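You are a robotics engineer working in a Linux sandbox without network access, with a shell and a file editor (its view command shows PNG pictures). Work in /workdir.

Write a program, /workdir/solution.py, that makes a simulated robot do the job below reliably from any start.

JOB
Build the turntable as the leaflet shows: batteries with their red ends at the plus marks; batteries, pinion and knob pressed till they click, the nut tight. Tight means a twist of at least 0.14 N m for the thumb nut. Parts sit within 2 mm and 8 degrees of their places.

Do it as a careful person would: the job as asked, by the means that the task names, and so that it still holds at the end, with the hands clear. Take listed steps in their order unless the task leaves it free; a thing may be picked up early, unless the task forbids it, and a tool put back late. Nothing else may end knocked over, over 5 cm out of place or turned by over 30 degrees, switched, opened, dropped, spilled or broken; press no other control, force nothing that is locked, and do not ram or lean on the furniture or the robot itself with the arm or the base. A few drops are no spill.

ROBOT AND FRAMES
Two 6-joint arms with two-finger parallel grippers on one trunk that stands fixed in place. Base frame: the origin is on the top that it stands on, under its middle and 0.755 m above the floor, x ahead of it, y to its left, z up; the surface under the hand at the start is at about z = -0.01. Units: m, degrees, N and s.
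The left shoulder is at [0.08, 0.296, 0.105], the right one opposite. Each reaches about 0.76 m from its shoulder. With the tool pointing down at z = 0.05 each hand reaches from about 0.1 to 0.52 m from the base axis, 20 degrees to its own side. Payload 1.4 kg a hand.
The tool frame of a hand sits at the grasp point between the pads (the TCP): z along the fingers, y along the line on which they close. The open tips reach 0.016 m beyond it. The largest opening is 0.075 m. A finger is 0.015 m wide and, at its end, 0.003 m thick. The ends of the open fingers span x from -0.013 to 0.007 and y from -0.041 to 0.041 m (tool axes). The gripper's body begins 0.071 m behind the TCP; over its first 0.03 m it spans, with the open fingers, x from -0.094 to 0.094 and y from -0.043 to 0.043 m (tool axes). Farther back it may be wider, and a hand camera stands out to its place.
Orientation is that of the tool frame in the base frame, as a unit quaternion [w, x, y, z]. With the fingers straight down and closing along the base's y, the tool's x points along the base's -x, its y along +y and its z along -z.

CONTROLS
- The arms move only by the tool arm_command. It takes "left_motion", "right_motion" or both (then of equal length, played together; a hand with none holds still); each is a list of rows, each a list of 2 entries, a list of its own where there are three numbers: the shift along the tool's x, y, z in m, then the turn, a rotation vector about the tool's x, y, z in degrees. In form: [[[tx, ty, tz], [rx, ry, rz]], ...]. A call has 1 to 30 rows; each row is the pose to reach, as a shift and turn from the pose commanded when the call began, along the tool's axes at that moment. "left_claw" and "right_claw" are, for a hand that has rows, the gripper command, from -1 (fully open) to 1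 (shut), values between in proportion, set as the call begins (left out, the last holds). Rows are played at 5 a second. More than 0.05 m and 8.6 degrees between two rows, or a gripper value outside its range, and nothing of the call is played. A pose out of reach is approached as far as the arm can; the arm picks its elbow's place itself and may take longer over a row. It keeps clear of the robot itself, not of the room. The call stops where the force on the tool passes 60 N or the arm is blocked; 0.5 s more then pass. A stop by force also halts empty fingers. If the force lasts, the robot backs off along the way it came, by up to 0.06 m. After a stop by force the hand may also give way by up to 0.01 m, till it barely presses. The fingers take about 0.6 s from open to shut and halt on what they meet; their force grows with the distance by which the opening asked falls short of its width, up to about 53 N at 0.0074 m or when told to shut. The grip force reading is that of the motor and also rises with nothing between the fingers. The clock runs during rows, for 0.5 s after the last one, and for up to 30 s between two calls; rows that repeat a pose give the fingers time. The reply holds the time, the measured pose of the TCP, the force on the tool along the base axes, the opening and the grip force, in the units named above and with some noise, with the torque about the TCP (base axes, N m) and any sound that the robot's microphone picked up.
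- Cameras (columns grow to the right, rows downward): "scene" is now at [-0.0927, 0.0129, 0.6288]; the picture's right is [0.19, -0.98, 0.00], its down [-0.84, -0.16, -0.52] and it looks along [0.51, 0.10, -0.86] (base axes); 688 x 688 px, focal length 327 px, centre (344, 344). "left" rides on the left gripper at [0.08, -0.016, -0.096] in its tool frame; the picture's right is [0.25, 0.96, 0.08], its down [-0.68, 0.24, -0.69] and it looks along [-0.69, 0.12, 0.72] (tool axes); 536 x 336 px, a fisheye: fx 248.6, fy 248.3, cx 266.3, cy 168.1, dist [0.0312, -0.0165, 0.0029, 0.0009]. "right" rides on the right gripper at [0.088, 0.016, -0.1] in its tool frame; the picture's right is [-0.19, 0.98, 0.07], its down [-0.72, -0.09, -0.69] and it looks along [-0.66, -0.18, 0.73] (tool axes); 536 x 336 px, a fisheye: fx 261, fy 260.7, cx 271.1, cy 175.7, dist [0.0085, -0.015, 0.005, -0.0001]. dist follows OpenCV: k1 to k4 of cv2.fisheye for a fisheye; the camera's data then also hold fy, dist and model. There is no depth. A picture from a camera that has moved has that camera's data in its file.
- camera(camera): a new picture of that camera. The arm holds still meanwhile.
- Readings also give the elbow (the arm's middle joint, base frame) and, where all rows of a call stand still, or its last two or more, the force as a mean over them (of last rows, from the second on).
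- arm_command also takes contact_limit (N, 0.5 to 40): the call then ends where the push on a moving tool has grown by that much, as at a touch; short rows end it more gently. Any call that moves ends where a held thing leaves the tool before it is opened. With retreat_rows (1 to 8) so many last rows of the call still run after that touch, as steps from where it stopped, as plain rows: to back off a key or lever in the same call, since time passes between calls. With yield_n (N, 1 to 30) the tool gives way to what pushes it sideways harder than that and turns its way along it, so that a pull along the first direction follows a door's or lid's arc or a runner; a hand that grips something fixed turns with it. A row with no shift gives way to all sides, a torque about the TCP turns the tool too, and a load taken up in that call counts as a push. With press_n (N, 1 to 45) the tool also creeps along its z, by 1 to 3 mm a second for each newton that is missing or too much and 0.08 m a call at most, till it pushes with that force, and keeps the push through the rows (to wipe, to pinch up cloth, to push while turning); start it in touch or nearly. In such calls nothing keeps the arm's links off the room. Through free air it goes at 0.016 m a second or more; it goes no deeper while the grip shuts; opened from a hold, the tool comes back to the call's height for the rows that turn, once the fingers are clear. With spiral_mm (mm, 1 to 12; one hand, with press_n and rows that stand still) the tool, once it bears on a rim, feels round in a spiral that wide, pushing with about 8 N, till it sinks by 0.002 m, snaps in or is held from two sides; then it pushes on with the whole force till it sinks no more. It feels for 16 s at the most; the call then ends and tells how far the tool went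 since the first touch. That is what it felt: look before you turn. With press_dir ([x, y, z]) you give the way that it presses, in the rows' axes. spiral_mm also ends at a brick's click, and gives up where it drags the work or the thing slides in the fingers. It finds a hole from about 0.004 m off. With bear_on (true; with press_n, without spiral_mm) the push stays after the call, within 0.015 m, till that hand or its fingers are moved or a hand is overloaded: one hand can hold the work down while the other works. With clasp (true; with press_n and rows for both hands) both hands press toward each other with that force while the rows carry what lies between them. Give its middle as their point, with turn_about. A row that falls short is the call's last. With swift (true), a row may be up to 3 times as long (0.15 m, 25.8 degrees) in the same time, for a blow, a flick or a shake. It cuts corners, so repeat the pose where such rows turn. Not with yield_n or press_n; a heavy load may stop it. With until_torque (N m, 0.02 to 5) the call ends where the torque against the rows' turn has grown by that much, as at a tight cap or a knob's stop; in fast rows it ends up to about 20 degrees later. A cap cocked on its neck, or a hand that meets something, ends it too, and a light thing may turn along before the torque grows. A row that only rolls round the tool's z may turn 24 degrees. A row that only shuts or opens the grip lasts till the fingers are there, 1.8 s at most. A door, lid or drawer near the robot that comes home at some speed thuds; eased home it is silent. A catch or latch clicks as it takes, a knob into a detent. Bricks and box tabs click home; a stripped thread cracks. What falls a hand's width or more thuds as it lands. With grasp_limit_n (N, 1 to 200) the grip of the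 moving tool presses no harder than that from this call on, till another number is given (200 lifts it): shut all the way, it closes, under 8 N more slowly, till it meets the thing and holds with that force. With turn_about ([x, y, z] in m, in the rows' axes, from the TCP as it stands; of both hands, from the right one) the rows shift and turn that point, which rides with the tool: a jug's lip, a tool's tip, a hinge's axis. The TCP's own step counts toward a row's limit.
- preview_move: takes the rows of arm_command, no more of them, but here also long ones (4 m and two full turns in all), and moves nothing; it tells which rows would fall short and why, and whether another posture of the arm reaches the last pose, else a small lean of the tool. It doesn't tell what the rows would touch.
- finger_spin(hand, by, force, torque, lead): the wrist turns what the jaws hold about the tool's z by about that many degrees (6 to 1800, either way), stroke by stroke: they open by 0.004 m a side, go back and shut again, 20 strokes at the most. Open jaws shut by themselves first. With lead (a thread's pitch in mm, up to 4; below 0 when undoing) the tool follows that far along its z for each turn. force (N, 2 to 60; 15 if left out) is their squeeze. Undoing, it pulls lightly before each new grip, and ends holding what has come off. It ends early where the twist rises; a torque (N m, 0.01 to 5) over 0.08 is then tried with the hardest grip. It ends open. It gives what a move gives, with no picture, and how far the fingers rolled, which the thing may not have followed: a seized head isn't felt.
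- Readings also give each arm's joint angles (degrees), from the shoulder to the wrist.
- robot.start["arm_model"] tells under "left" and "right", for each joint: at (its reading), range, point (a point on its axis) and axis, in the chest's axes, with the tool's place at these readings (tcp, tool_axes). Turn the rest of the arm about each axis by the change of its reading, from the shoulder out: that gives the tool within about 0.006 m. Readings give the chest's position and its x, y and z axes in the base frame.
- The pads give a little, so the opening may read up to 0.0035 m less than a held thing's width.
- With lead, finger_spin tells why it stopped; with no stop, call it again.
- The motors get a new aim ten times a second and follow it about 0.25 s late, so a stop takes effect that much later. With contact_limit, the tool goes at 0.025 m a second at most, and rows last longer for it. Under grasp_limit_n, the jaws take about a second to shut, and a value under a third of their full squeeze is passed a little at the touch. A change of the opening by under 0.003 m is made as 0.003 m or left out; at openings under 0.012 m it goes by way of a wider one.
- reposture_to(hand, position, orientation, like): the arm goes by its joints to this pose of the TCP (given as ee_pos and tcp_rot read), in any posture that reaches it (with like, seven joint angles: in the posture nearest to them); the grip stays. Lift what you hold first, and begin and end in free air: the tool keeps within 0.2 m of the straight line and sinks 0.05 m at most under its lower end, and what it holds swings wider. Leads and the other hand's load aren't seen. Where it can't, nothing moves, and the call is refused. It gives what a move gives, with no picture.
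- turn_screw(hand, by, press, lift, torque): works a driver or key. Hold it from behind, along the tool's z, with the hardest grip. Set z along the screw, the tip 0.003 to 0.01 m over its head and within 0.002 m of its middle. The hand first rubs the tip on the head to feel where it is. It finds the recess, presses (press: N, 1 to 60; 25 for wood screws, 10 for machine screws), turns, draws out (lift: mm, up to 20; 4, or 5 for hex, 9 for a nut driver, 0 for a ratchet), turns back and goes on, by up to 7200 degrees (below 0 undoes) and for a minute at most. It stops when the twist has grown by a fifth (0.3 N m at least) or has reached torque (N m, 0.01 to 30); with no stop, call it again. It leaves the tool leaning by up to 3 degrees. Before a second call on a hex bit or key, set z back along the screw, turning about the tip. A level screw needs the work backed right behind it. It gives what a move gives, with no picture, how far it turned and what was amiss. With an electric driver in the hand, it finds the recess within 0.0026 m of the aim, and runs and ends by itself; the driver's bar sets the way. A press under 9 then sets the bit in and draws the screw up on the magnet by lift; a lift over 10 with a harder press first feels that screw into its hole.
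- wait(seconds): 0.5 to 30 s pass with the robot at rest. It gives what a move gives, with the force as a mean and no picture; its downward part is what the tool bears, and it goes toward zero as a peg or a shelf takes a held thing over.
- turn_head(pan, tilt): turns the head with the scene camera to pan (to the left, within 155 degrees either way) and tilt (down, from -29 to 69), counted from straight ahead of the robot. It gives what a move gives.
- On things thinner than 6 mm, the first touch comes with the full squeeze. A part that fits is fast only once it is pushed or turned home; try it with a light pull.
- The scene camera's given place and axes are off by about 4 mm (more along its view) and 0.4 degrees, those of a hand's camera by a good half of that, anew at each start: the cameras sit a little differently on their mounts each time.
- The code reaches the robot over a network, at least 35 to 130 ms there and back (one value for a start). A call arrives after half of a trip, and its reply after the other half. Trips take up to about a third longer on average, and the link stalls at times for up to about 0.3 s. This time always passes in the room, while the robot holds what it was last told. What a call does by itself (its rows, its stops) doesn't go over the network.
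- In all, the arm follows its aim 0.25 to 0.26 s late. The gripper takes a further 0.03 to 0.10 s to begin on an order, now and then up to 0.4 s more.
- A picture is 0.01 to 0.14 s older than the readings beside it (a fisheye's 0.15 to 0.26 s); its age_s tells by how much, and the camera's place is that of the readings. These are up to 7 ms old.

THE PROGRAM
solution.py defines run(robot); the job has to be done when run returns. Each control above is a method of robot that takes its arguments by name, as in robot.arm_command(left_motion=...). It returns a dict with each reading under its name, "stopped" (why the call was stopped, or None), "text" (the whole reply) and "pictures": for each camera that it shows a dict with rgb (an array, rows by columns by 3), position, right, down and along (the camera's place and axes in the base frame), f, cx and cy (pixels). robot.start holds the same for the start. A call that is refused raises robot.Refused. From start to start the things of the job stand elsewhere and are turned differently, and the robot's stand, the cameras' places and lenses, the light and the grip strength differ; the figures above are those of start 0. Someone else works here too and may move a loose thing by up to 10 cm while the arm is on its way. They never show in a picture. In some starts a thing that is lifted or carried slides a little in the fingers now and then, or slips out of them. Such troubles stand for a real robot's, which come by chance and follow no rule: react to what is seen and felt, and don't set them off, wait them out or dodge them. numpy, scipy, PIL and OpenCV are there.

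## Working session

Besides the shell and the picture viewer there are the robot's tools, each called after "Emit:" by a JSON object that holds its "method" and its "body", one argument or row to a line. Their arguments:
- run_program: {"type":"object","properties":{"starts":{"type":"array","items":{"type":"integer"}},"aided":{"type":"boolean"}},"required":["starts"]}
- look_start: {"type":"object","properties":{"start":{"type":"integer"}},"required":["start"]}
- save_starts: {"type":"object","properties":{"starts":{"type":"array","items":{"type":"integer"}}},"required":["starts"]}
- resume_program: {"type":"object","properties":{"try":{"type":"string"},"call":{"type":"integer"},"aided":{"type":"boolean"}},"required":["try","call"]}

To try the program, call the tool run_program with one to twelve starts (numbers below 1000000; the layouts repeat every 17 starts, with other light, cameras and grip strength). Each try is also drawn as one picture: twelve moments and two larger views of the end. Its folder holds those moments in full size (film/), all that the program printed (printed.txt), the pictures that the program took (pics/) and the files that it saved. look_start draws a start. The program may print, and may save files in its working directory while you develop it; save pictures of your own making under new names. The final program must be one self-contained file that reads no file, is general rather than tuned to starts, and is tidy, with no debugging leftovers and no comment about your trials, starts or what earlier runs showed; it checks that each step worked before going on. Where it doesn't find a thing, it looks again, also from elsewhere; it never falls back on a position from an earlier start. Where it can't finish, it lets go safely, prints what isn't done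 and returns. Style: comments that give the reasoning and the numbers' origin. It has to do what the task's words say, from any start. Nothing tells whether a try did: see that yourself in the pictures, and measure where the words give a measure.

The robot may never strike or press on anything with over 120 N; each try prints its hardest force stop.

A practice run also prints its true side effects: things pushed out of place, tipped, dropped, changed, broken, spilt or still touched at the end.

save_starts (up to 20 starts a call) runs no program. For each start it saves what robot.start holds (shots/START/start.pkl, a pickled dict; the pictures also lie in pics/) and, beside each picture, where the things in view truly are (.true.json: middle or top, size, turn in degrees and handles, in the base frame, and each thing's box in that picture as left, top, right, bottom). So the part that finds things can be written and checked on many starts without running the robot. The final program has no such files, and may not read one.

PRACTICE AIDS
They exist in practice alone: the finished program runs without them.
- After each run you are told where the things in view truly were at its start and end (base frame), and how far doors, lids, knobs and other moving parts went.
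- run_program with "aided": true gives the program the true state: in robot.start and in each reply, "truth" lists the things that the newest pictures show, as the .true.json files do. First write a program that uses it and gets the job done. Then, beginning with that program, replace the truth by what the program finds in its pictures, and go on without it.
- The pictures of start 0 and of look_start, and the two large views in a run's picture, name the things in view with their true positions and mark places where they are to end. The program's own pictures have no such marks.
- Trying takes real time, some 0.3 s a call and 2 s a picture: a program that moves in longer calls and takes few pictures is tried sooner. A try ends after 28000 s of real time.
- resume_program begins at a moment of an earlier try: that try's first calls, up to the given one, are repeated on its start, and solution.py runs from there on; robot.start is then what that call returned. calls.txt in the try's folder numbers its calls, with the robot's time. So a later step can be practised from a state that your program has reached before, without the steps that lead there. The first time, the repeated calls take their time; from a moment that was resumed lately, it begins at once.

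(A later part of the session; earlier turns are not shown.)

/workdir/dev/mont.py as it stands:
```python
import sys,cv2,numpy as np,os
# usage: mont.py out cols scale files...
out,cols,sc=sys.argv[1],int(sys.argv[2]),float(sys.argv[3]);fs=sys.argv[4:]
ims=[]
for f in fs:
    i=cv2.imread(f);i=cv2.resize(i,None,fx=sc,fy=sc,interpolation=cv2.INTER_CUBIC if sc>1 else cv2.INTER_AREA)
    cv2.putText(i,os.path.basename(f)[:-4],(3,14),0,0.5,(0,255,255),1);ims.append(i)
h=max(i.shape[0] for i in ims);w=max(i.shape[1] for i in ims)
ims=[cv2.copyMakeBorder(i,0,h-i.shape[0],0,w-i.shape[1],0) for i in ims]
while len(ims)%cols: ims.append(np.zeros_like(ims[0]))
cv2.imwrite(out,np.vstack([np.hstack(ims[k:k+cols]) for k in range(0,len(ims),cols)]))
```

View /tmp/a.png

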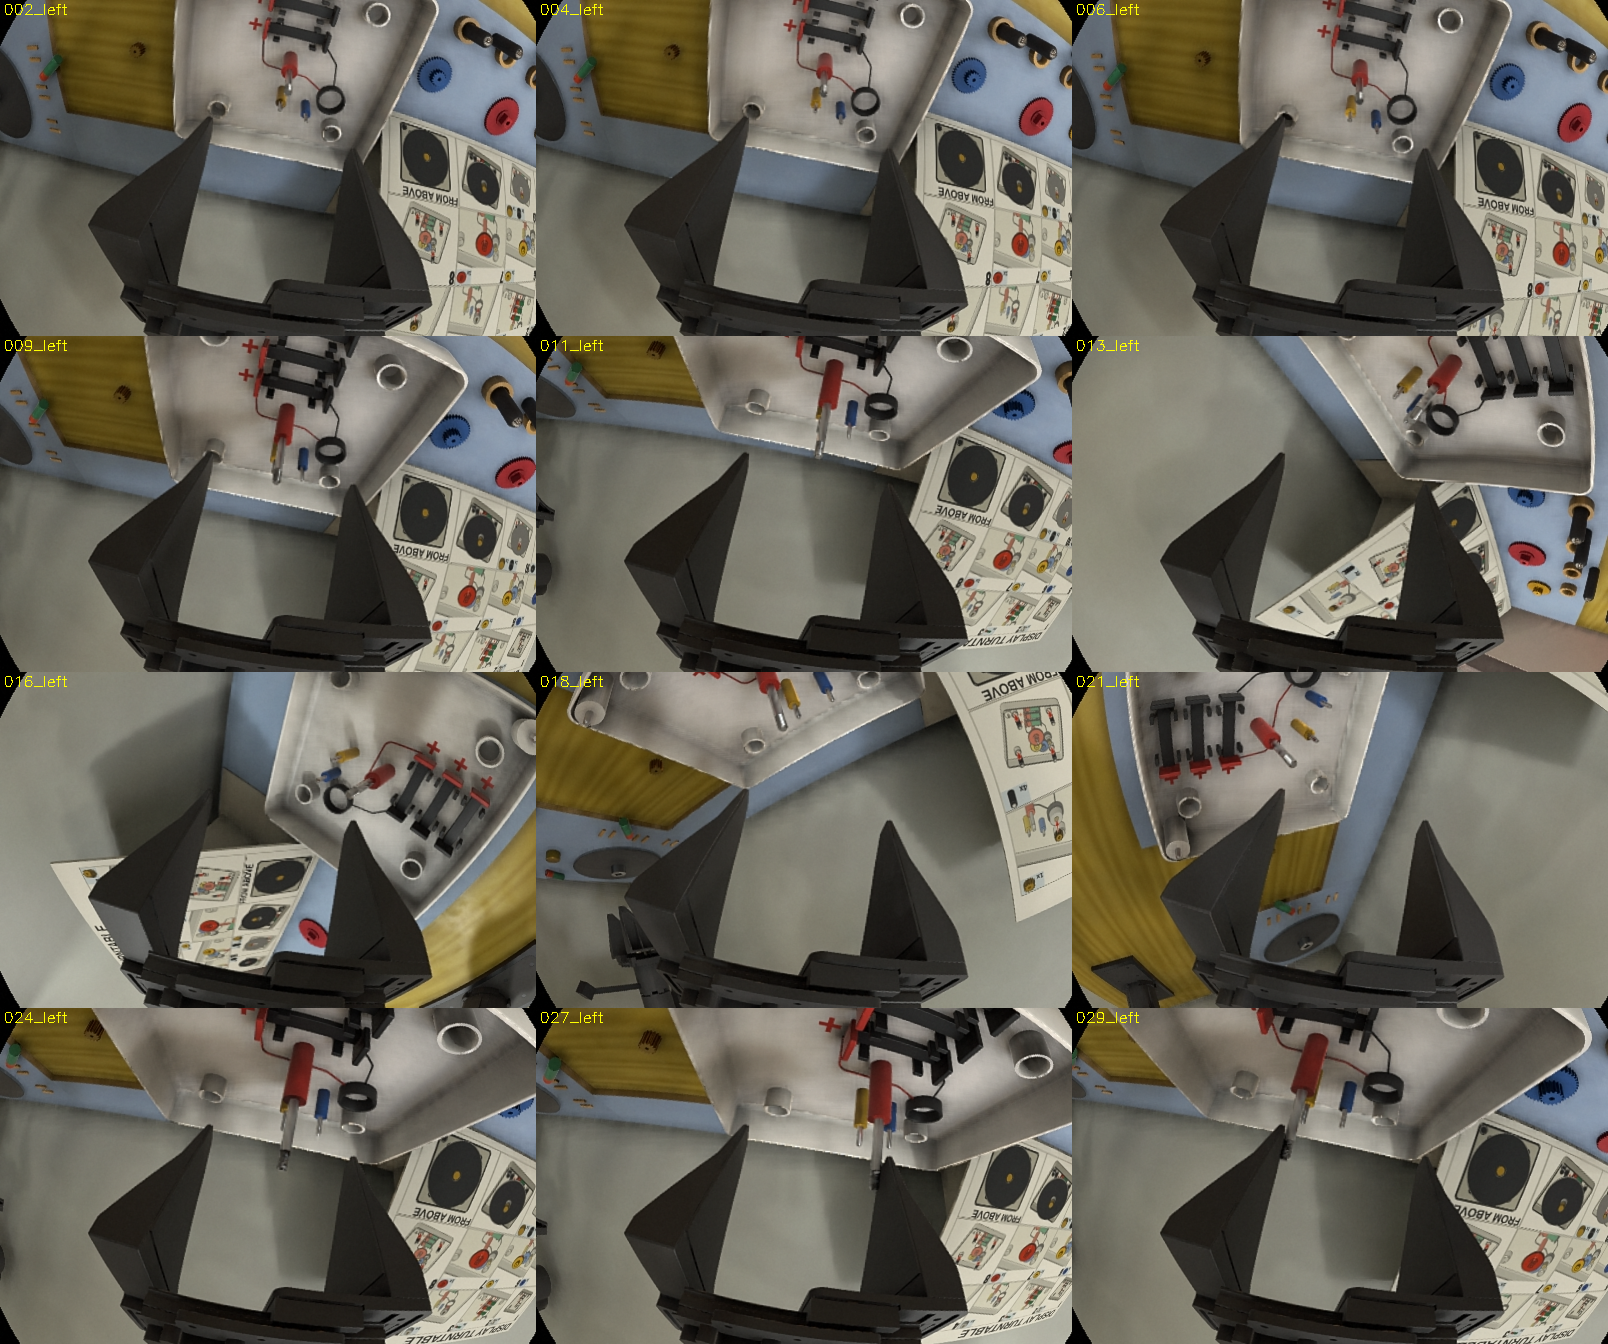

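```bash
cd /workdir; cat > dev/k0.py <<'EOF'
import pickle,numpy as np,re
from scipy.spatial.transform import Rotation as Rot
np.set_printoptions(precision=4,suppress=True,linewidth=200)
def zero(m):
    # express the chain at all-zero readings
    idx=[0,1,3,4,5,6]
    P=np.array(m['point'])[idx];A=np.array(m['axis'])[idx];q=np.radians(np.array(m['at'])[idx])
    A/=np.linalg.norm(A,axis=1)[:,None]
    ref=np.radians([0,0,90,90,90,0])
    R=np.eye(3);t=np.zeros(3);PP=[];AA=[]
    for p,a,d in zip(P,A,ref-q):
        PP.append(R@p+t);AA.append(R@a)
        r=Rot.from_rotvec(a*d).as_matrix();t=R@(p-r@p)+t;R=R@r
    return np.array(PP),np.array(AA),R@m['tcp']+t,R@np.array(m['tool_axes']).T
for s in (0,4,12):
    d=pickle.load(open(f'shots/{s}/start.pkl','rb'))
    for side in('left','right'):
        P,A,t,R=zero(d['arm_model'][side]);print(s,side,'\n',np.hstack([P,A]),t,R.ravel())
        print(np.array(d['arm_model'][side]['tcp'])+d['chest position']-d[side+'_ee_pos'])
EOF
python3 dev/k0.py
```

```text
0 left 
 [[ 0.06    0.3    -0.0409  0.      0.     -1.    ]
 [ 0.08    0.3     0.      0.      1.      0.    ]
 [ 0.08    0.3     0.2641  0.      1.      0.    ]
 [ 0.325   0.3     0.324   0.      1.      0.    ]
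 [ 0.3645  0.3     0.25    1.     -0.     -0.    ]
 [ 0.325   0.3     0.2147  0.      0.      1.    ]] [0.281  0.3    0.0837] [-1. -0. -0.  0.  1. -0.  0. -0. -1.]
[0. 0. 0.]
0 right 
 [[ 0.06   -0.3    -0.0409  0.      0.      1.    ]
 [ 0.08   -0.2999 -0.      0.      1.      0.    ]
 [ 0.08   -0.2999  0.264   0.      1.      0.    ]
 [ 0.325  -0.2999  0.324   0.      1.      0.    ]
 [ 0.3645 -0.3     0.25   -1.      0.      0.0002]
 [ 0.325  -0.3     0.2147 -0.0002 -0.0001 -1.    ]] [ 0.2809 -0.3     0.0838] [-1.     -0.0001 -0.0002 -0.0001  1.     -0.0001  0.0002 -0.     -1.    ]
[ 0.0001  0.0001 -0.0004]
4 left 
 [[ 0.06    0.3    -0.0409  0.      0.     -1.    ]
 [ 0.0799  0.3     0.      0.      1.      0.    ]
 [ 0.08    0.3     0.264   0.      1.     -0.    ]
 [ 0.325   0.2999  0.324   0.      1.     -0.    ]
 [ 0.3645  0.3     0.2501  1.     -0.      0.0001]
 [ 0.325   0.3     0.2147 -0.0001  0.      1.    ]] [0.281  0.3    0.0838] [-1.      0.0001  0.0001  0.0001  1.     -0.     -0.     -0.     -1.    ]
[-0.0001  0.0001 -0.0001]
4 right 
 [[ 0.06   -0.3    -0.0409  0.      0.      1.    ]
 [ 0.08   -0.3    -0.     -0.      1.      0.    ]
 [ 0.08   -0.2999  0.264  -0.      1.      0.    ]
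 [ 0.325  -0.3     0.324  -0.      1.     -0.    ]
 [ 0.3645 -0.3     0.2501 -1.     -0.      0.0001]
 [ 0.325  -0.3     0.2147 -0.     -0.0001 -1.    ]] [ 0.281  -0.3     0.0837] [-1.      0.0001 -0.      0.0001  1.     -0.0001  0.     -0.0001 -1.    ]
[-0.0001  0.0002  0.0001]
12 left 
 [[ 0.06    0.3    -0.0409  0.      0.     -1.    ]
 [ 0.08    0.3    -0.      0.      1.      0.    ]
 [ 0.08    0.3     0.264   0.      1.     -0.    ]
 [ 0.325   0.3     0.3241  0.      1.     -0.    ]
 [ 0.3645  0.3     0.2501  1.     -0.      0.0001]
 [ 0.3249  0.3     0.2148 -0.0001  0.0001  1.    ]] [0.2809 0.3001 0.0838] [-1.     -0.      0.0001 -0.      1.     -0.0001 -0.     -0.0001 -1.    ]
[-0.0001 -0.0002  0.    ]
12 right 
 [[ 0.06   -0.3    -0.0409  0.      0.      1.    ]
 [ 0.08   -0.3     0.     -0.      1.      0.    ]
 [ 0.08   -0.2999  0.264  -0.      1.      0.    ]
 [ 0.325  -0.3     0.324  -0.      1.      0.    ]
 [ 0.3645 -0.3     0.2501 -1.     -0.0001 -0.0001]
 [ 0.325  -0.3     0.2147  0.0001 -0.     -1.    ]] [ 0.281  -0.3     0.0837] [-1.     -0.0002  0.0001 -0.0002  1.     -0.     -0.0001 -0.     -1.    ]
[ 0.      0.0001 -0.0001]
```

Emit:
{"method": "save_starts", "body": {
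  "starts": [17,18,20,21,23,26,30,34,47,1000,1001,500013]
}}

```text
start 17: the simulator could not run this start; take another
shots/18: start.pkl, pics/000_scene.true.json, pics/000_right.true.json, pics/000_left.true.json
shots/20: start.pkl, pics/000_scene.true.json, pics/000_right.true.json, pics/000_left.true.json
start 21: the simulator could not run this start; take another
shots/23: start.pkl, pics/000_scene.true.json, pics/000_right.true.json, pics/000_left.true.json
shots/26: start.pkl, pics/000_scene.true.json, pics/000_right.true.json, pics/000_left.true.json
start 30: the simulator could not run this start; take another
shots/34: start.pkl, pics/000_scene.true.json, pics/000_right.true.json, pics/000_left.true.json
shots/47: start.pkl, pics/000_scene.true.json, pics/000_right.true.json, pics/000_left.true.json
shots/1000: start.pkl, pics/000_scene.true.json, pics/000_right.true.json, pics/000_left.true.json
shots/1001: start.pkl, pics/000_scene.true.json, pics/000_right.true.json, pics/000_left.true.json
shots/500013: start.pkl, pics/000_scene.true.json, pics/000_right.true.json, pics/000_left.true.json
```

```bash
cd /workdir; cat > dev/lay.py <<'EOF'
import pickle,json,glob,numpy as np,sys,os
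np.set_printoptions(precision=3,suppress=True)
for s in sys.argv[1:]:
    if not os.path.exists(f'shots/{s}/start.pkl'): continue
    d=pickle.load(open(f'shots/{s}/start.pkl','rb'))
    p=d['pictures']['scene']
    print('==',s,int(s)%17,p['position'],p['f'],d.get('head pan, tilt'),d['left_ee_pos'],d['right_ee_pos'])
    print('  '+'; '.join(f"{t['name'][:7]} {t['centre']} {t.get('yaw')} {t.get('tilt') or ''}" for t in json.load(open(f'shots/{s}/pics/000_scene.true.json'))['things']))
EOF
python3 dev/lay.py 0 17 34 1 18 13 30 47 4 21 1000 1001 500013
```

```text
== 0 0 [-0.093  0.013  0.629] 326.8 [10.8, 58.9] [0.2978, 0.2435, 0.1243] [0.3985, -0.2967, 0.1271]
  motor [0.269, 0.044, 0.006] 108.0 ; blue ge [0.03, 0.529, -0.003] -86.0 ; yellow  [0.256, 0.361, 0.006] 21.0 ; red gea [0.24, 0.456, 0.008] -11.0 ; ball po [0.162, 0.052, 0.013] 113.0 ; ball po [0.177, 0.381, 0.022] 61.0 ; ball po [0.191, 0.437, 0.022] 87.0 ; ball po [0.108, 0.501, -0.002] -89.0 90; platter [0.436, -0.319, 0.01] 137.0 ; pinion [0.247, -0.011, -0.004] -47.0 ; battery [0.458, -0.107, 0.006] 42.0 ; battery [0.237, -0.413, 0.006] -1.0 ; battery [0.33, 0.047, -0.003] 174.0 ; thumb n [0.204, -0.352, 0.007] -64.0 ; speed k [0.435, -0.183, 0.007] -17.0 ; turntab [0.283, 0.191, 0.042] -85.0 
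== 34 0 [-0.438  0.675  1.312] 887.7 None [0.298, 0.2438, 0.1246] [0.3985, -0.2967, 0.1267]
  motor [0.269, 0.044, 0.006] 108.0 ; blue ge [0.03, 0.529, -0.003] -86.0 ; yellow  [0.256, 0.361, 0.006] 21.0 ; red gea [0.24, 0.456, 0.008] -11.0 ; ball po [0.162, 0.052, 0.013] 113.0 ; ball po [0.177, 0.381, 0.022] 61.0 ; ball po [0.191, 0.437, 0.022] 87.0 ; ball po [0.109, 0.489, -0.002] 97.0 90; platter [0.436, -0.319, 0.01] 137.0 ; pinion [0.247, -0.011, -0.004] -47.0 ; battery [0.458, -0.107, 0.006] 42.0 ; battery [0.237, -0.413, 0.006] -1.0 ; battery [0.33, 0.047, -0.003] 174.0 ; thumb n [0.204, -0.352, 0.007] -64.0 ; speed k [0.435, -0.183, 0.007] -17.0 ; turntab [0.283, 0.191, 0.042] -85.0 
== 1 1 [-0.052  0.693  1.013] 720.9 None [0.304, 0.2973, 0.1311] [0.3967, -0.2969, 0.1215]
  motor [0.222, -0.169, 0.017] -23.0 ; blue ge [0.302, 0.289, 0.008] 42.0 ; yellow  [0.295, 0.52, 0.008] 59.0 ; red gea [0.312, 0.416, 0.01] 83.0 ; ball po [0.241, 0.299, 0.024] -21.0 ; ball po [0.234, 0.343, 0.024] 42.0 ; ball po [0.211, 0.423, 0.024] -79.0 ; ball po [0.16, 0.507, 0.015] 77.0 ; platter [0.431, -0.347, 0.012] 42.0 ; pinion [0.35, -0.031, -0.002] 134.0 ; battery [0.303, -0.424, 0.008] 150.0 ; battery [0.207, -0.356, 0.008] -78.0 ; battery [0.377, -0.17, 0.008] -55.0 ; thumb n [0.284, -0.314, 0.009] 37.0 ; speed k [0.247, -0.445, 0.009] -131.0 ; turntab [0.33, 0.136, 0.044] -90.0 
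== 18 1 [-0.253  0.557  1.004] 609.6 None [0.3043, 0.2971, 0.1313] [0.3963, -0.2968, 0.1214]
  motor [0.222, -0.169, 0.017] -23.0 ; blue ge [0.302, 0.289, 0.008] 42.0 ; yellow  [0.295, 0.52, 0.008] 59.0 ; red gea [0.312, 0.416, 0.01] 83.0 ; ball po [0.241, 0.299, 0.024] -21.0 ; ball po [0.234, 0.343, 0.024] 42.0 ; ball po [0.211, 0.423, 0.024] -79.0 ; ball po [0.16, 0.507, 0.015] 77.0 ; platter [0.431, -0.347, 0.012] 42.0 ; pinion [0.35, -0.031, -0.002] 134.0 ; battery [0.303, -0.424, 0.008] 150.0 ; battery [0.207, -0.356, 0.008] -78.0 ; battery [0.377, -0.17, 0.008] -55.0 ; thumb n [0.284, -0.314, 0.009] 37.0 ; speed k [0.247, -0.445, 0.009] -131.0 ; turntab [0.33, 0.136, 0.044] -90.0 
== 13 13 [-0.207  1.389  0.551] 945.1 None [0.3866, 0.2213, 0.134] [0.3864, -0.2218, 0.122]
  motor [0.344, -0.035, 0.01] -77.0 ; blue ge [0.128, 0.507, 0.001] -66.0 ; yellow  [0.205, 0.004, 0.001] 178.0 ; red gea [0.345, 0.389, 0.011] 173.0 ; ball po [0.244, 0.319, 0.025] -162.0 ; ball po [0.265, 0.433, 0.025] -9.0 ; ball po [0.226, 0.477, 0.001] -97.0 90; ball po [0.222, 0.509, 0.016] 165.0 ; platter [0.369, -0.355, 0.014] 26.0 ; pinion [0.384, -0.019, 0.0] -105.0 ; battery [0.52, -0.041, 0.01] -46.0 ; battery [0.383, -0.105, 0.001] -101.0 ; battery [0.437, -0.096, 0.009] 4.0 21; thumb n [0.272, -0.438, 0.01] -63.0 ; speed k [0.148, -0.321, 0.004] 88.0 90; turntab [0.341, 0.149, 0.045] -96.0 
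== 47 13 [-0.034  0.917  0.812] 831.6 None [0.387, 0.221, 0.134] [0.3869, -0.2216, 0.1219]
  motor [0.344, -0.035, 0.01] -77.0 ; blue ge [0.128, 0.507, 0.001] -66.0 ; yellow  [0.205, 0.004, 0.001] 178.0 ; red gea [0.345, 0.389, 0.011] 173.0 ; ball po [0.244, 0.319, 0.025] -162.0 ; ball po [0.265, 0.433, 0.025] -9.0 ; ball po [0.224, 0.474, 0.001] -96.0 90; ball po [0.222, 0.509, 0.016] 165.0 ; platter [0.369, -0.355, 0.014] 26.0 ; pinion [0.384, -0.019, 0.0] -105.0 ; battery [0.52, -0.041, 0.01] -46.0 ; battery [0.383, -0.105, 0.001] -101.0 ; battery [0.437, -0.096, 0.009] 4.0 21; thumb n [0.272, -0.438, 0.01] -63.0 ; speed k [0.147, -0.315, 0.003] 87.0 90; turntab [0.341, 0.149, 0.045] -96.0 
== 4 4 [-0.315  1.042  0.516] 619.5 None [0.165, 0.5398, 0.1353] [0.3035, -0.297, 0.1251]
  motor [0.298, 0.048, 0.008] -165.0 ; blue ge [0.224, 0.656, 0.008] 106.0 ; yellow  [0.284, 0.378, 0.008] 151.0 ; red gea [0.289, 0.438, 0.01] -70.0 ; ball po [0.209, 0.39, 0.024] -82.0 ; ball po [0.186, 0.419, 0.024] 13.0 ; ball po [0.206, 0.443, 0.024] 46.0 ; ball po [0.201, 0.62, 0.024] -111.0 ; platter [0.395, -0.33, 0.012] -42.0 ; pinion [0.139, -0.206, -0.002] -98.0 ; battery [0.26, -0.378, 0.009] 140.0 ; battery [0.472, -0.108, 0.009] -10.0 ; battery [0.376, -0.068, 0.0] -127.0 ; thumb n [0.161, -0.356, 0.005] 166.0 26; speed k [0.381, -0.01, 0.0] 85.0 ; turntab [0.425, 0.511, 0.134] -90.0 
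== 1000 14 [-0.348  1.218  0.934] 886.5 None [0.3866, 0.2227, 0.1367] [0.3035, -0.2967, 0.1261]
  motor [0.153, -0.14, 0.018] 164.0 ; blue ge [0.307, 0.362, 0.009] 53.0 ; yellow  [0.286, 0.58, 0.009] 109.0 ; red gea [0.303, 0.449, 0.01] 132.0 ; ball po [0.224, 0.37, 0.025] 99.0 ; ball po [0.251, 0.431, 0.025] 46.0 ; ball po [0.219, 0.465, 0.025] 19.0 ; ball po [0.138, 0.56, 0.016] 92.0 ; platter [0.377, -0.33, 0.013] -20.0 ; pinion [0.28, -0.067, -0.001] 178.0 ; battery [0.477, 0.066, 0.009] 91.0 ; battery [0.364, -0.066, 0.0] -42.0 ; battery [0.378, 0.02, 0.0] 170.0 ; thumb n [0.2, -0.378, 0.009] -56.0 ; speed k [0.159, -0.264, 0.01] -146.0 ; blue ba [0.348, 0.154, 0.002] -94.0 
== 1001 15 [-0.328  1.003  0.551] 782.2 None [0.1598, 0.5378, 0.1274] [0.3971, -0.2962, 0.1217]
  motor [0.298, 0.035, 0.01] 68.0 ; blue ge [0.072, 0.583, 0.001] -70.0 ; yellow  [0.236, 0.394, 0.01] 74.0 ; red gea [0.243, 0.458, 0.012] 129.0 ; ball po [0.182, 0.376, 0.026] 33.0 ; ball po [0.16, 0.412, 0.026] 126.0 ; ball po [0.149, 0.451, 0.026] 88.0 ; ball po [0.221, 0.578, 0.026] 123.0 ; platter [0.421, -0.283, 0.014] 73.0 ; pinion [0.188, -0.034, 0.0] -94.0 ; battery [0.459, 0.073, 0.01] -25.0 ; battery [0.162, 0.053, 0.001] -78.0 ; battery [0.378, 0.009, 0.001] -6.0 ; thumb n [0.22, -0.346, 0.011] -86.0 ; turntab [0.384, 0.547, 0.136] -86.0 ; turntab [0.282, 0.22, 0.046] -86.0 
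== 500013 9 [-0.833  1.023  0.568] 895.6 None [0.1615, 0.5365, 0.118] [0.3962, -0.297, 0.1217]
  motor [0.332, 0.054, 0.01] -10.0 ; blue ge [0.172, 0.65, 0.01] 82.0 ; yellow  [0.253, 0.368, 0.01] -70.0 ; red gea [0.246, 0.456, 0.011] 31.0 ; ball po [0.182, 0.372, 0.025] 116.0 ; ball po [0.176, 0.437, 0.025] 128.0 ; ball po [0.162, 0.482, 0.025] 65.0 ; ball po [0.183, 0.603, 0.025] -11.0 ; platter [0.43, -0.292, 0.014] 24.0 ; pinion [0.324, -0.13, 0.009] -8.0 ; battery [0.487, 0.024, 0.01] 4.0 ; battery [0.397, -0.064, 0.007] -86.0 15; battery [0.357, -0.018, 0.001] -98.0 ; thumb n [0.231, -0.346, 0.01] 97.0 ; speed k [0.236, -0.252, 0.011] -7.0 ; turntab [0.381, 0.547, 0.135] -85.0 
```

```bash
cd /workdir; cat > dev/core0.py <<'EOF'
import numpy as np, pickle, os, time, sys, cv2
from scipy.spatial.transform import Rotation as Rot
np.set_printoptions(precision=4,suppress=True,linewidth=200)
DOWN=np.diag([-1.,1,-1])
def rz(d): return Rot.from_euler('z',d,degrees=True).as_matrix()
def ry(d): return Rot.from_euler('y',d,degrees=True).as_matrix()
def rx(d): return Rot.from_euler('x',d,degrees=True).as_matrix()
BASE={'left':np.array([.06,.3,.105]),'right':np.array([.06,-.3,.105])}
L1=.264;L2=np.hypot(.245,.06);A2=np.degrees(np.arctan2(.06,.245))
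def ik(side,p,R):
    W=np.asarray(p)-R@[.044,0,.1662]-BASE[side]
    az=np.degrees(np.arctan2(W[1],W[0]))
    th,q5,q6=Rot.from_matrix(rz(-az)@R@DOWN).as_euler('YXZ',degrees=True)
    J=rz(-az)@W+ry(th)@[0,0,.074]-[.02,0,0]
    d=np.hypot(J[0],J[2])
    if d>L1+L2: return None
    bend=np.degrees(np.arccos((d*d-L1*L1-L2*L2)/(2*L1*L2)))
    q2=np.degrees(np.arctan2(J[0],J[2])-np.arctan2(L2*np.sin(np.radians(bend)),L1+L2*np.cos(np.radians(bend))))
    q3=bend+A2
    return np.array([az,q2,q3,th-q2-q3+180,q5,q6])
def fk(side,q):
    R=rz(q[0]);p=BASE[side]+R@[.02,0,0]
    R=R@ry(q[1]);p=p+R@[0,0,L1]
    R=R@ry(q[2]-90);p=p+R@[.245,0,.06]
    R=R@ry(q[3]-90);p=p+R@[0,0,-.074]
    R=R@rx(q[4])@rz(q[5])@DOWN
    return p+R@[.044,0,.1662],R
def ok(q): return q is not None and q[2]>28 and q[2]<165 and abs(q[3])<86 and abs(q[4])<85 and abs(q[5])<115 and -80<q[1]<110
class Arm:
    def __init__(s,robot,side):
        s.r=robot;s.side=side;s.take(robot.start);s.shots=[]
    def take(s,d):
        s.d=d;s.p=np.array(d[s.side+'_ee_pos']);s.R=Rot.from_quat(d[s.side+'_tcp_rot'],scalar_first=True).as_matrix()
    def rows(s,poses,**kw):
        rows=[[(s.R.T@(p-s.p)).tolist(),Rot.from_matrix(s.R.T@R).as_rotvec(degrees=True).tolist()] for p,R in poses]
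        if 'claw' in kw: kw[s.side+'_claw']=kw.pop('claw')
        d=s.r.arm_command(**{s.side+'_motion':rows},**kw);s.take(d);return d
    def go(s,p,R,quiet=False,**kw):
        p=np.array(p,float)
        while True:
            q0=ik(s.side,s.p,s.R);q1=ik(s.side,p,R)
            e0=np.array([q0[0],q0[1:4].sum()-180,q0[4],q0[5]]);e1=np.array([q1[0],q1[1:4].sum()-180,q1[4],q1[5]])
            de=e1-e0
            n=int(max(1,np.ceil(np.linalg.norm(p-s.p)/0.03),np.ceil((abs(de[0]+de[3])+abs(de[1])+abs(de[2])+.5*abs(de[0]))/7.5)))
            poses=[]
            for i in range(min(n,20)):
                e=e0+de*(i+1)/n;poses.append((s.p+(p-s.p)*(i+1)/n,rz(e[0])@ry(e[1])@rx(e[2])@rz(e[3])@DOWN))
            d=s.rows(poses+poses[-1:],**kw)
            if n<=20 or d['stopped']: break
        if not quiet: print('go',s.side,p,(s.p-p)*1000,Rot.from_matrix(s.R@R.T).as_rotvec(degrees=True).round(1),d['stopped'],d['t'],d[s.side+'_wrist_force'],d[s.side+'_joint angles'])
        return d
    def shot(s,cam=None):
        d=s.r.camera(camera=cam or s.side);p=dict(d['pictures'][cam or s.side]);p['read']={k:v for k,v in s.d.items() if k not in('pictures','truth')};p['truth']=d.get('truth');p['cam']=cam or s.side;s.shots.append(p);return p
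EOF
cat > solution.py <<'EOF'
import sys;sys.path.insert(0,'/workdir/dev')
from core0 import *
def run(robot):
    T=robot.start['truth']
    h=[t for t in T if t['name']=='turntable housing'][0];c=np.array(h['centre']);c[2]=h['foot_top_z'][0]+.02
    L=Arm(robot,'left');Rr=Arm(robot,'right');Rr.shots=L.shots
    rng=np.random.default_rng(0)
    for A,N in ((L,50),(Rr,20)):
        P=[]
        while len(P)<N:
            yaw=rng.uniform(-150,150);R=Rot.from_rotvec(np.r_[rng.normal(0,14,2),0],degrees=True).as_matrix()@rz(yaw)@DOWN
            if rng.random()<.4: R=rz(yaw)@DOWN
            p=np.array([rng.uniform(.15,.38),rng.uniform(-.1,.3),rng.uniform(.125,.2)])
            if A is Rr and p[1]>.1: continue
            if A is L and p[1]<0: continue
            q=ik(A.side,p,R)
            if not ok(q) or q[1]<-15: continue
            w=p+R@[-.094,0,-.08];cam=p+R@[.085,0,-.1]
            if min(w[2],cam[2])<.14: continue
            if any(x[1]>.22 and x[0]>.36 for x in (w,cam,p)) or max(w[0],cam[0])>.47: continue
            if np.hypot(*(cam-BASE[A.side])[:2])<.15: continue
            v=c-cam;v/=np.linalg.norm(v)
            if v@(R@[-.45,0,.89])<np.cos(np.radians(20)): continue
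            P.append((q[5],p,R))
        P.sort(key=lambda x:x[0]+rng.normal(0,15))
        for _,p,R in P:
            A.go(p,R);A.shot()
        if A is L: L.go([.25,.3,.15],DOWN);L.go([.15,.52,.15],DOWN)
    pickle.dump(L.shots,open('shots.pkl','wb'))
EOF
```

```text
(no output)
```

Emit:
{"method": "run_program", "body": {
  "starts": [1,3,13],
  "aided": true
}}

```text
start 1: the program ran to its end; ended at 161 s after 142 calls; force stops 0; side effects: none; picture: runs/005_start1/film.png
truly, at the start (base frame, m): motor middle [0.222, -0.169, 0.017], turned -23.0 degrees; blue gear middle [0.302, 0.289, 0.008], turned 42.0 degrees; yellow gear middle [0.295, 0.52, 0.008], turned 59.0 degrees; red gear middle [0.312, 0.416, 0.01], turned 83.0 degrees; ball post middle [0.241, 0.299, 0.024], turned -21.0 degrees; ball post middle [0.234, 0.343, 0.024], turned 42.0 degrees; ball post middle [0.211, 0.423, 0.024], turned -79.0 degrees; ball post middle [0.16, 0.507, 0.015], turned 77.0 degrees; platter middle [0.431, -0.347, 0.012], turned 42.0 degrees; pinion middle [0.35, -0.031, -0.002], turned 134.0 degrees; battery middle [0.303, -0.424, 0.008], turned 150.0 degrees; battery middle [0.207, -0.356, 0.008], turned -78.0 degrees; battery middle [0.377, -0.17, 0.008], turned -55.0 degrees; thumb nut middle [0.284, -0.314, 0.009], turned 37.0 degrees; speed knob middle [0.247, -0.445, 0.009], turned -131.0 degrees; turntable housing middle [0.33, 0.136, 0.044], turned -90.0 degrees
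truly, at the end (base frame, m): motor middle [0.222, -0.169, 0.017], turned -23.0 degrees; blue gear middle [0.302, 0.289, 0.008], turned 42.0 degrees; yellow gear middle [0.295, 0.52, 0.008], turned 59.0 degrees; red gear middle [0.312, 0.416, 0.01], turned 83.0 degrees; ball post middle [0.234, 0.343, 0.024], turned 42.0 degrees; ball post middle [0.16, 0.507, 0.015], turned 77.0 degrees; platter middle [0.431, -0.347, 0.012], turned 42.0 degrees; pinion middle [0.35, -0.031, -0.002], turned 134.0 degrees; battery middle [0.303, -0.424, 0.008], turned 150.0 degrees; battery middle [0.207, -0.356, 0.008], turned -78.0 degrees; thumb nut middle [0.284, -0.314, 0.009], turned 37.0 degrees; speed knob middle [0.247, -0.445, 0.009], turned -131.0 degrees; turntable housing middle [0.33, 0.136, 0.044], turned -90.0 degrees; blue backdrop board middle [0.38, 0.093, 0.002], turned -90.0 degrees; turntable leaflet middle [0.455, 0.456, 0.134], turned -90.0 degrees; pair of orange shorts middle [0.129, 0.892, 0.191], its own corners (two of the hem, then the upper outer ends) [[0.088, 0.902, 0.158], [0.09, 0.783, 0.159], [0.199, 0.772, 0.162], [0.226, 0.912, 0.16]], the middle of its top edge [0.15, 0.814, 0.159], 18% lying open
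.0, 38.2]
go right [0.2048 0.0698 0.1703] [ 1.0782  0.2493 -3.5243] [0.  0.8 0.6] None 124.1 [1.8, 2.6, 1.3] [63.1, 19.7, 0.0, 72.3, 71.1, 88.1, 45.7]
go right [0.2294 0.0508 0.1757] [0.4906 0.8422 1.3471] [ 0.3 -0.9  0.6] None 126.5 [-0.2, 1.3, 1.4] [53.1, 20.1, 0.0, 72.0, 77.7, 77.8, 69.6]
go right [0.2021 0.0311 0.168 ] [-0.7334 -0.9143 -0.1662] [-0.5  0.8 -1.3] None 128.6 [1.3, 1.3, 0.6] [57.2, 15.5, 0.0, 78.7, 73.5, 78.3, 37.4]
go right [0.3187 0.0576 0.1453] [-0.9558  1.2523  2.8914] [ 0.1 -0.4  0.6] None 130.4 [0.3, 0.3, 1.7] [44.4, 22.7, 0.0, 77.0, 55.3, 71.7, 34.5]
go right [0.1845 0.0276 0.186 ] [ 2.2482 -0.9395 -3.712 ] [-0.   0.3 -0.5] None 133.6 [-1.4, -1.8, -2.0] [66.1, 10.8, 0.0, 79.5, 71.2, 87.4, 12.0]
go right [ 0.1708 -0.0475  0.1902] [-1.0633  0.9661  1.3687] [ 0.2 -0.1  0.8] None 135.0 [-1.9, -2.9, -2.9] [65.8, -2.7, 0.0, 91.3, 75.6, 93.1, 16.9]
go right [ 0.196  -0.0635  0.1807] [-0.5156 -0.6751  0.5896] [-0.1 -0.2 -0.5] None 136.4 [0.3, 2.8, -0.5] [61.1, -3.0, 0.0, 93.9, 74.1, 91.8, 1.0]
go right [0.1924 0.0734 0.1789] [-0.1514 -0.3938  0.8299] [ 0.3  0.4 -0.1] None 138.3 [-1.1, -2.0, -1.5] [78.5, 29.0, 0.0, 56.5, 83.2, 113.6, 16.4]
go right [0.3005 0.0839 0.1328] [-0.8585  1.4706 -2.0482] [-0.3  0.2 -0.1] None 140.9 [-0.1, 2.3, 0.2] [67.6, 10.1, 0.0, 105.3, 17.6, 112.4, -15.9]
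go right [0.2837 0.0183 0.1688] [ 1.2862 -1.1022  2.4391] [ 0.2 -1.   0.3] None 144.0 [-0.2, -1.1, -1.2] [54.6, 23.1, 0.0, 65.3, 76.4, 85.7, -15.9]
go right [ 0.3485 -0.0228  0.1401] [ 0.304  -0.2549  0.8833] [-0.1  0.1 -0.1] None 145.4 [-2.4, -1.5, -1.2] [42.2, 28.9, 0.0, 63.7, 76.9, 79.5, -26.2]
go right [0.2421 0.0096 0.1267] [-0.0286  0.3005 -2.2426] [-0.3  1.  -0.1] None 148.3 [0.4, 1.2, 0.6] [68.7, 4.5, 0.0, 103.3, 46.2, 106.5, -13.9]
go right [ 0.3091 -0.0874  0.1959] [-2.0698  0.1468  0.9792] [ 0.5 -1.1  0. ] None 150.3 [0.2, -0.4, 0.7] [45.6, 6.9, 0.0, 80.7, 76.4, 91.3, -33.2]
go right [0.3719 0.0191 0.1373] [-0.0143 -1.1713 -0.5226] [-0.1  0.2 -0. ] None 152.8 [-2.8, -0.9, -1.4] [43.4, 33.5, 0.0, 57.7, 77.2, 70.6, -67.9]
go right [ 0.3026 -0.0701  0.1653] [ 1.0776  1.3248 -0.8383] [-0.3  0.1  0.7] None 155.2 [3.1, 1.8, 0.9] [32.7, 19.2, 0.0, 75.0, 85.4, 56.7, -51.4]
go right [0.3033 0.0545 0.1544] [-0.4371 -2.2231  2.9148] [ 0.4  0.3 -0.9] None 159.3 [2.7, 3.3, 0.6] [60.6, 32.0, 0.0, 55.9, 86.1, 88.1, -88.1]
go right [0.3225 0.0292 0.1296] [ 1.4375  1.9401 -2.331 ] [-0.8 -0.1  0.2] None 161.0 [1.7, 2.4, 0.9] [53.7, 18.4, 0.0, 83.6, 62.2, 80.7, -91.1]

start 3: the program ran to its end; ended at 169 s after 142 calls; force stops 0; side effects: none; picture: runs/005_start3/film.png
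truly, at the start (base frame, m): motor middle [0.158, -0.159, 0.006], turned 79.0 degrees; blue gear middle [0.303, 0.336, 0.006], turned -69.0 degrees; yellow gear middle [0.29, 0.549, 0.006], turned -67.0 degrees; red gear middle [0.298, 0.402, 0.008], turned 101.0 degrees; ball post middle [0.243, 0.348, 0.022], turned 74.0 degrees; ball post middle [0.22, 0.294, 0.022], turned -37.0 degrees; ball post middle [0.242, 0.428, 0.022], turned 138.0 degrees; ball post middle [0.198, 0.448, 0.022], turned -27.0 degrees; platter middle [0.43, -0.371, 0.01], turned -149.0 degrees; pinion middle [0.196, -0.208, 0.005], turned 2.0 degrees; battery middle [0.188, -0.03, -0.003], turned 109.0 degrees; battery middle [0.378, -0.096, -0.003], turned 170.0 degrees; battery middle [0.372, -0.033, -0.003], turned -7.0 degrees; thumb nut middle [0.241, -0.414, 0.007], turned -168.0 degrees; speed knob middle [0.426, -0.205, 0.007], turned -69.0 degrees; turntable housing middle [0.313, 0.152, 0.042], turned -91.0 degrees
truly, at the end (base frame, m): motor middle [0.158, -0.159, 0.006], turned 79.0 degrees; blue gear middle [0.303, 0.336, 0.006], turned -69.0 degrees; yellow gear middle [0.29, 0.549, 0.006], turned -67.0 degrees; red gear middle [0.298, 0.402, 0.008], turned 101.0 degrees; ball post middle [0.243, 0.348, 0.022], turned 74.0 degrees; ball post middle [0.22, 0.294, 0.022], turned -37.0 degrees; ball post middle [0.198, 0.448, 0.022], turned -27.0 degrees; platter middle [0.43, -0.371, 0.01], turned -149.0 degrees; pinion middle [0.196, -0.208, 0.005], turned 2.0 degrees; battery middle [0.188, -0.03, -0.003], turned 109.0 degrees; battery middle [0.378, -0.096, -0.003], turned 170.0 degrees; battery middle [0.372, -0.033, -0.003], turned -7.0 degrees; thumb nut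 middle [0.241, -0.414, 0.007], turned -168.0 degrees; speed knob middle [0.426, -0.205, 0.007], turned -69.0 degrees; turntable housing middle [0.313, 0.152, 0.042], turned -91.0 degrees; blue backdrop board middle [0.362, 0.109, 0.0], turned -91.0 degrees
2.0, 78.8, 36.7]
go right [0.2588 0.0754 0.1445] [-0.3206 -3.0028  0.3905] [-0.2  0.9  0.2] None 127.4 [0.5, -1.7, -2.2] [60.3, 22.5, 0.0, 73.2, 65.3, 96.9, 47.7]
go right [0.3187 0.0576 0.1453] [0.1442 3.4523 3.1914] [-0.  -0.7 -0.3] None 129.6 [0.6, -0.5, 0.7] [44.8, 22.8, 0.0, 76.7, 55.0, 72.6, 35.6]
go right [0.333  0.0655 0.166 ] [ 0.2296 -0.3197 -1.9659] [ 0.1 -0.3  0.5] None 131.2 [2.9, 2.7, 1.1] [41.5, 34.7, 0.0, 55.9, 72.0, 65.6, 37.0]
go right [0.1924 0.0734 0.1789] [ 1.6486  0.8062 -1.8701] [-0.   0.5 -0.7] None 135.8 [0.7, 2.0, 0.5] [78.3, 30.1, 0.0, 55.4, 83.8, 113.6, 16.8]
go right [0.1836 0.0804 0.1419] [-0.8762 -0.2725  0.2969] [-0.8 -0.5  0.9] None 138.8 [0.7, 1.6, 0.9] [65.9, 30.2, 0.0, 62.5, 79.4, 83.7, 34.8]
go right [0.2265 0.0355 0.192 ] [-0.5462 -0.0155 -1.705 ] [ 0.7  0.8 -0.7] None 141.2 [-0.1, 2.4, 1.3] [65.5, 22.3, 0.0, 61.9, 81.7, 96.4, 8.4]
go right [ 0.1708 -0.0475  0.1902] [ 0.7367 -1.0339  0.4687] [-0.3 -0.4  0.6] None 143.0 [1.4, 3.7, 2.5] [65.7, -2.6, 0.0, 91.3, 75.9, 93.7, 16.8]
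go right [0.2384 0.0861 0.1256] [ 0.9069 -1.3775  3.2143] [ 0.9 -0.1 -0.9] None 145.2 [-1.2, -3.5, -1.7] [66.5, 32.3, 0.0, 61.5, 72.4, 93.0, -2.4]
go right [0.2184 0.0113 0.1875] [-0.1223  2.6651 -0.6368] [-0.8  0.1  0.5] None 147.0 [0.6, 2.7, 1.0] [64.5, 4.5, 0.0, 86.8, 63.1, 90.4, -8.3]
go right [ 0.196  -0.0635  0.1807] [-0.0156  1.8249  0.3896] [ 0.7 -0.2  0.9] None 148.9 [0.9, 1.0, 0.3] [61.0, -3.1, 0.0, 94.2, 73.2, 91.1, -0.3]
go right [0.2837 0.0183 0.1688] [ 0.9862 -5.3022 -0.8609] [-0.4 -0.3 -1. ] None 150.8 [-2.7, -1.4, -1.6] [54.2, 22.8, 0.0, 66.5, 76.3, 85.7, -15.0]
go right [ 0.3485 -0.0228  0.1401] [-0.096  -0.4549 -0.0167] [-0.1  0.  -0.2] None 152.3 [-2.0, -1.7, -1.1] [42.2, 28.6, 0.0, 64.2, 76.6, 79.5, -26.0]
go right [0.2421 0.0096 0.1267] [ 1.4714  0.4005 -0.1426] [-0.1  0.8  0.3] None 155.3 [1.9, 1.3, 1.6] [68.5, 4.4, 0.0, 103.0, 46.4, 106.3, -14.3]
go right [ 0.3026 -0.0701  0.1653] [-2.5224 -0.1752 -0.7383] [-0.  -0.3  0.3] None 158.9 [-0.7, 0.2, -0.7] [32.9, 17.6, 0.0, 77.0, 84.1, 56.8, -50.8]
go right [0.3033 0.0545 0.1544] [ 1.7629 -0.7231  2.6148] [ 0.6 -0.  -0.7] None 163.1 [-0.1, 1.0, 0.9] [60.5, 32.3, 0.0, 55.6, 85.9, 88.4, -88.4]
go right [0.3719 0.0191 0.1373] [-1.1143  0.6287 -0.9226] [-0.7  0.   0.9] None 166.1 [-1.5, -0.8, -0.7] [43.9, 34.4, 0.0, 56.4, 78.2, 71.1, -68.4]
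go right [0.3225 0.0292 0.1296] [ 2.3375  0.6401 -2.131 ] [ 0.3  0.3 -0.8] None 168.5 [2.7, 1.2, 0.6] [53.1, 17.7, 0.0, 84.6, 61.2, 79.8, -90.4]

start 13: the program ran to its end; ended at 163 s after 143 calls; force stops 0; side effects: none; picture: runs/005_start13/film.png
truly, at the start (base frame, m): motor middle [0.344, -0.035, 0.01], turned -77.0 degrees; blue gear middle [0.128, 0.507, 0.001], turned -66.0 degrees; yellow gear middle [0.205, 0.004, 0.001], turned 178.0 degrees; red gear middle [0.345, 0.389, 0.011], turned 173.0 degrees; ball post middle [0.244, 0.319, 0.025], turned -162.0 degrees; ball post middle [0.265, 0.433, 0.025], turned -9.0 degrees; ball post middle [0.226, 0.477, 0.001], turned -97.0 degrees; ball post middle [0.222, 0.509, 0.016], turned 165.0 degrees; platter middle [0.369, -0.355, 0.014], turned 26.0 degrees; pinion middle [0.384, -0.019, 0.0], turned -105.0 degrees; battery middle [0.52, -0.041, 0.01], turned -46.0 degrees; battery middle [0.383, -0.105, 0.001], turned -101.0 degrees; battery middle [0.437, -0.096, 0.009], turned 4.0 degrees; thumb nut middle [0.272, -0.438, 0.01], turned -63.0 degrees; speed knob middle [0.148, -0.321, 0.004], turned 88.0 degrees; turntable housing middle [0.341, 0.149, 0.045], turned -96.0 degrees
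truly, at the end (base frame, m): motor middle [0.344, -0.035, 0.01], turned -77.0 degrees; blue gear middle [0.128, 0.507, 0.001], turned -66.0 degrees; yellow gear middle [0.205, 0.004, 0.001], turned 178.0 degrees; red gear middle [0.345, 0.389, 0.011], turned 173.0 degrees; ball post middle [0.244, 0.319, 0.025], turned -162.0 degrees; ball post middle [0.265, 0.433, 0.025], turned -9.0 degrees; ball post middle [0.226, 0.477, 0.001], turned -97.0 degrees; ball post middle [0.222, 0.509, 0.016], turned 165.0 degrees; platter middle [0.369, -0.355, 0.014], turned 26.0 degrees; pinion middle [0.384, -0.019, 0.0], turned -105.0 degrees; battery middle [0.52, -0.041, 0.01], turned -46.0 degrees; battery middle [0.383, -0.105, 0.001], turned -101.0 degrees; battery middle [0.437, -0.096, 0.009], turned 4.0 degrees; speed knob middle [0.148, -0.321, 0.004], turned 88.0 degrees; turntable housing middle [0.341, 0.149, 0.045], turned -96.0 degrees; blue backdrop board middle [0.386, 0.101, 0.003], turned -96.0 degrees
, 88.7, 47.1]
go right [0.3449 0.0631 0.1887] [-1.777   1.0696  3.4413] [ 0.1 -0.3  0.9] None 123.4 [-2.5, -2.4, -1.9] [43.7, 33.9, 0.0, 48.3, 76.8, 77.3, 47.2]
go right [0.333  0.0655 0.166 ] [-0.6704  0.5803  1.6341] [ 0.2 -0.  -0.4] None 125.1 [0.0, 1.6, 1.3] [41.5, 34.5, 0.0, 55.6, 72.2, 65.6, 38.0]
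go right [0.2021 0.0311 0.168 ] [ 2.5666  1.3857 -2.0662] [0.3 0.4 0. ] None 127.4 [0.9, 1.7, 1.3] [57.0, 15.8, 0.0, 78.9, 72.5, 78.0, 35.8]
go right [0.3187 0.0576 0.1453] [-3.5558 -3.6477 -1.5086] [-0.9 -0.3  0.1] None 129.4 [-1.3, -0.2, -0.1] [44.4, 21.8, 0.0, 78.9, 54.9, 72.5, 34.8]
go right [0.2384 0.0861 0.1256] [1.7069 2.9225 2.5143] [ 1.   0.3 -0.3] None 133.1 [-0.9, -2.0, -2.1] [66.4, 33.5, 0.0, 59.6, 73.0, 92.4, -2.9]
go right [ 0.1708 -0.0475  0.1902] [-0.1633  2.4661  0.0687] [-0.4  0.   0.6] None 135.2 [-0.2, 0.2, -0.2] [65.9, -1.8, 0.0, 90.7, 75.9, 93.4, 17.1]
go right [0.1924 0.0734 0.1789] [-0.8514 -4.2938  0.4299] [ 0.5  0.2 -0.4] None 137.4 [0.1, -3.5, -1.6] [78.6, 27.7, 0.0, 58.6, 82.3, 113.9, 16.9]
go right [0.2265 0.0355 0.192 ] [ 0.4538  1.9845 -0.705 ] [-0.8 -0.4  0.3] None 139.1 [0.4, 1.7, 1.5] [66.3, 23.9, 0.0, 59.4, 83.4, 97.9, 7.7]
go right [ 0.3485 -0.0228  0.1401] [-0.796   0.3451  2.7833] [ 0.4 -0.2 -0. ] None 141.2 [-1.7, -0.4, -1.6] [42.3, 28.3, 0.0, 64.2, 76.5, 79.4, -26.0]
go right [0.2837 0.0183 0.1688] [ 1.2862  0.8978 -4.9609] [-0.2  0.6  0.2] None 142.8 [-0.9, -0.6, -0.8] [54.3, 24.4, 0.0, 65.1, 76.6, 84.5, -15.9]
go right [ 0.196  -0.0635  0.1807] [0.9844 1.1249 1.4896] [ 0.4 -0.5 -0.2] None 144.7 [0.7, 0.3, 0.7] [61.0, -2.9, 0.0, 93.7, 73.7, 91.8, 0.7]
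go right [0.2421 0.0096 0.1267] [ 0.0714 -4.1995 -0.7426] [ 0.2  0.4 -0.5] None 147.2 [-0.2, 0.7, 0.4] [68.6, 3.3, 0.0, 104.4, 45.8, 106.9, -13.6]
go right [ 0.3142 -0.0279  0.1391] [-2.286   3.0827  0.9587] [-0.5 -0.7  0.2] None 149.6 [-1.2, -1.6, -1.2] [51.7, 20.7, 0.0, 76.2, 71.5, 93.6, -22.5]
go right [0.3719 0.0191 0.1373] [ 0.4857 -1.1713  1.5774] [0.  0.3 0.1] None 152.3 [-3.4, -2.3, -2.0] [43.3, 34.0, 0.0, 56.6, 78.0, 70.4, -68.1]
go right [0.3033 0.0545 0.1544] [ 0.7629  0.5769 -5.0852] [-0.1  0.5 -0.2] None 155.2 [-1.3, -1.4, -1.8] [60.7, 32.9, 0.0, 56.3, 85.4, 88.2, -88.8]
go right [ 0.3026 -0.0701  0.1653] [1.0776 0.4248 2.7617] [-0.3 -0.5  0.6] None 159.4 [1.3, 1.0, 0.6] [32.8, 18.7, 0.0, 74.6, 85.6, 57.1, -51.1]
go right [0.3225 0.0292 0.1296] [ 1.0375 -1.5599 -0.231 ] [ 0.4  0.5 -0.5] None 163.3 [0.3, 1.4, -0.1] [53.0, 17.3, 0.0, 84.7, 61.6, 79.7, -90.7]
```

```bash
cd /workdir; ls runs; ls -la --time-style=full-iso runs/*/solution.py runs/*/shots.pkl
```

```text
002_start13
003_start1
005_start1
005_start13
005_start3
-rw-r--r-- 1 agent agent  6516729 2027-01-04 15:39:14.817051067 +0000 runs/003_start1/shots.pkl
-rw-r--r-- 1 agent agent     2141 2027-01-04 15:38:46.116555468 +0000 runs/003_start1/solution.py
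-rw-r--r-- 1 agent agent 38139828 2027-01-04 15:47:13.869068576 +0000 runs/005_start1/shots.pkl
-rw-r--r-- 1 agent agent     1427 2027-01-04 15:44:43.156484856 +0000 runs/005_start1/solution.py
-rw-r--r-- 1 agent agent 38140131 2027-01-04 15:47:17.665068715 +0000 runs/005_start13/shots.pkl
-rw-r--r-- 1 agent agent     1427 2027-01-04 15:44:44.952867539 +0000 runs/005_start13/solution.py
-rw-r--r-- 1 agent agent 38140000 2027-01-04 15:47:21.193068844 +0000 runs/005_start3/shots.pkl
-rw-r--r-- 1 agent agent     1427 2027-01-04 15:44:44.068446542 +0000 runs/005_start3/solution.py
```

```bash
cd /workdir
python3 dev/mont.py /tmp/a.png 3 1 $(ls runs/005_start3/pics/*_left.png | awk 'NR%4==2' | head -12)
```

```text
(no output)
```

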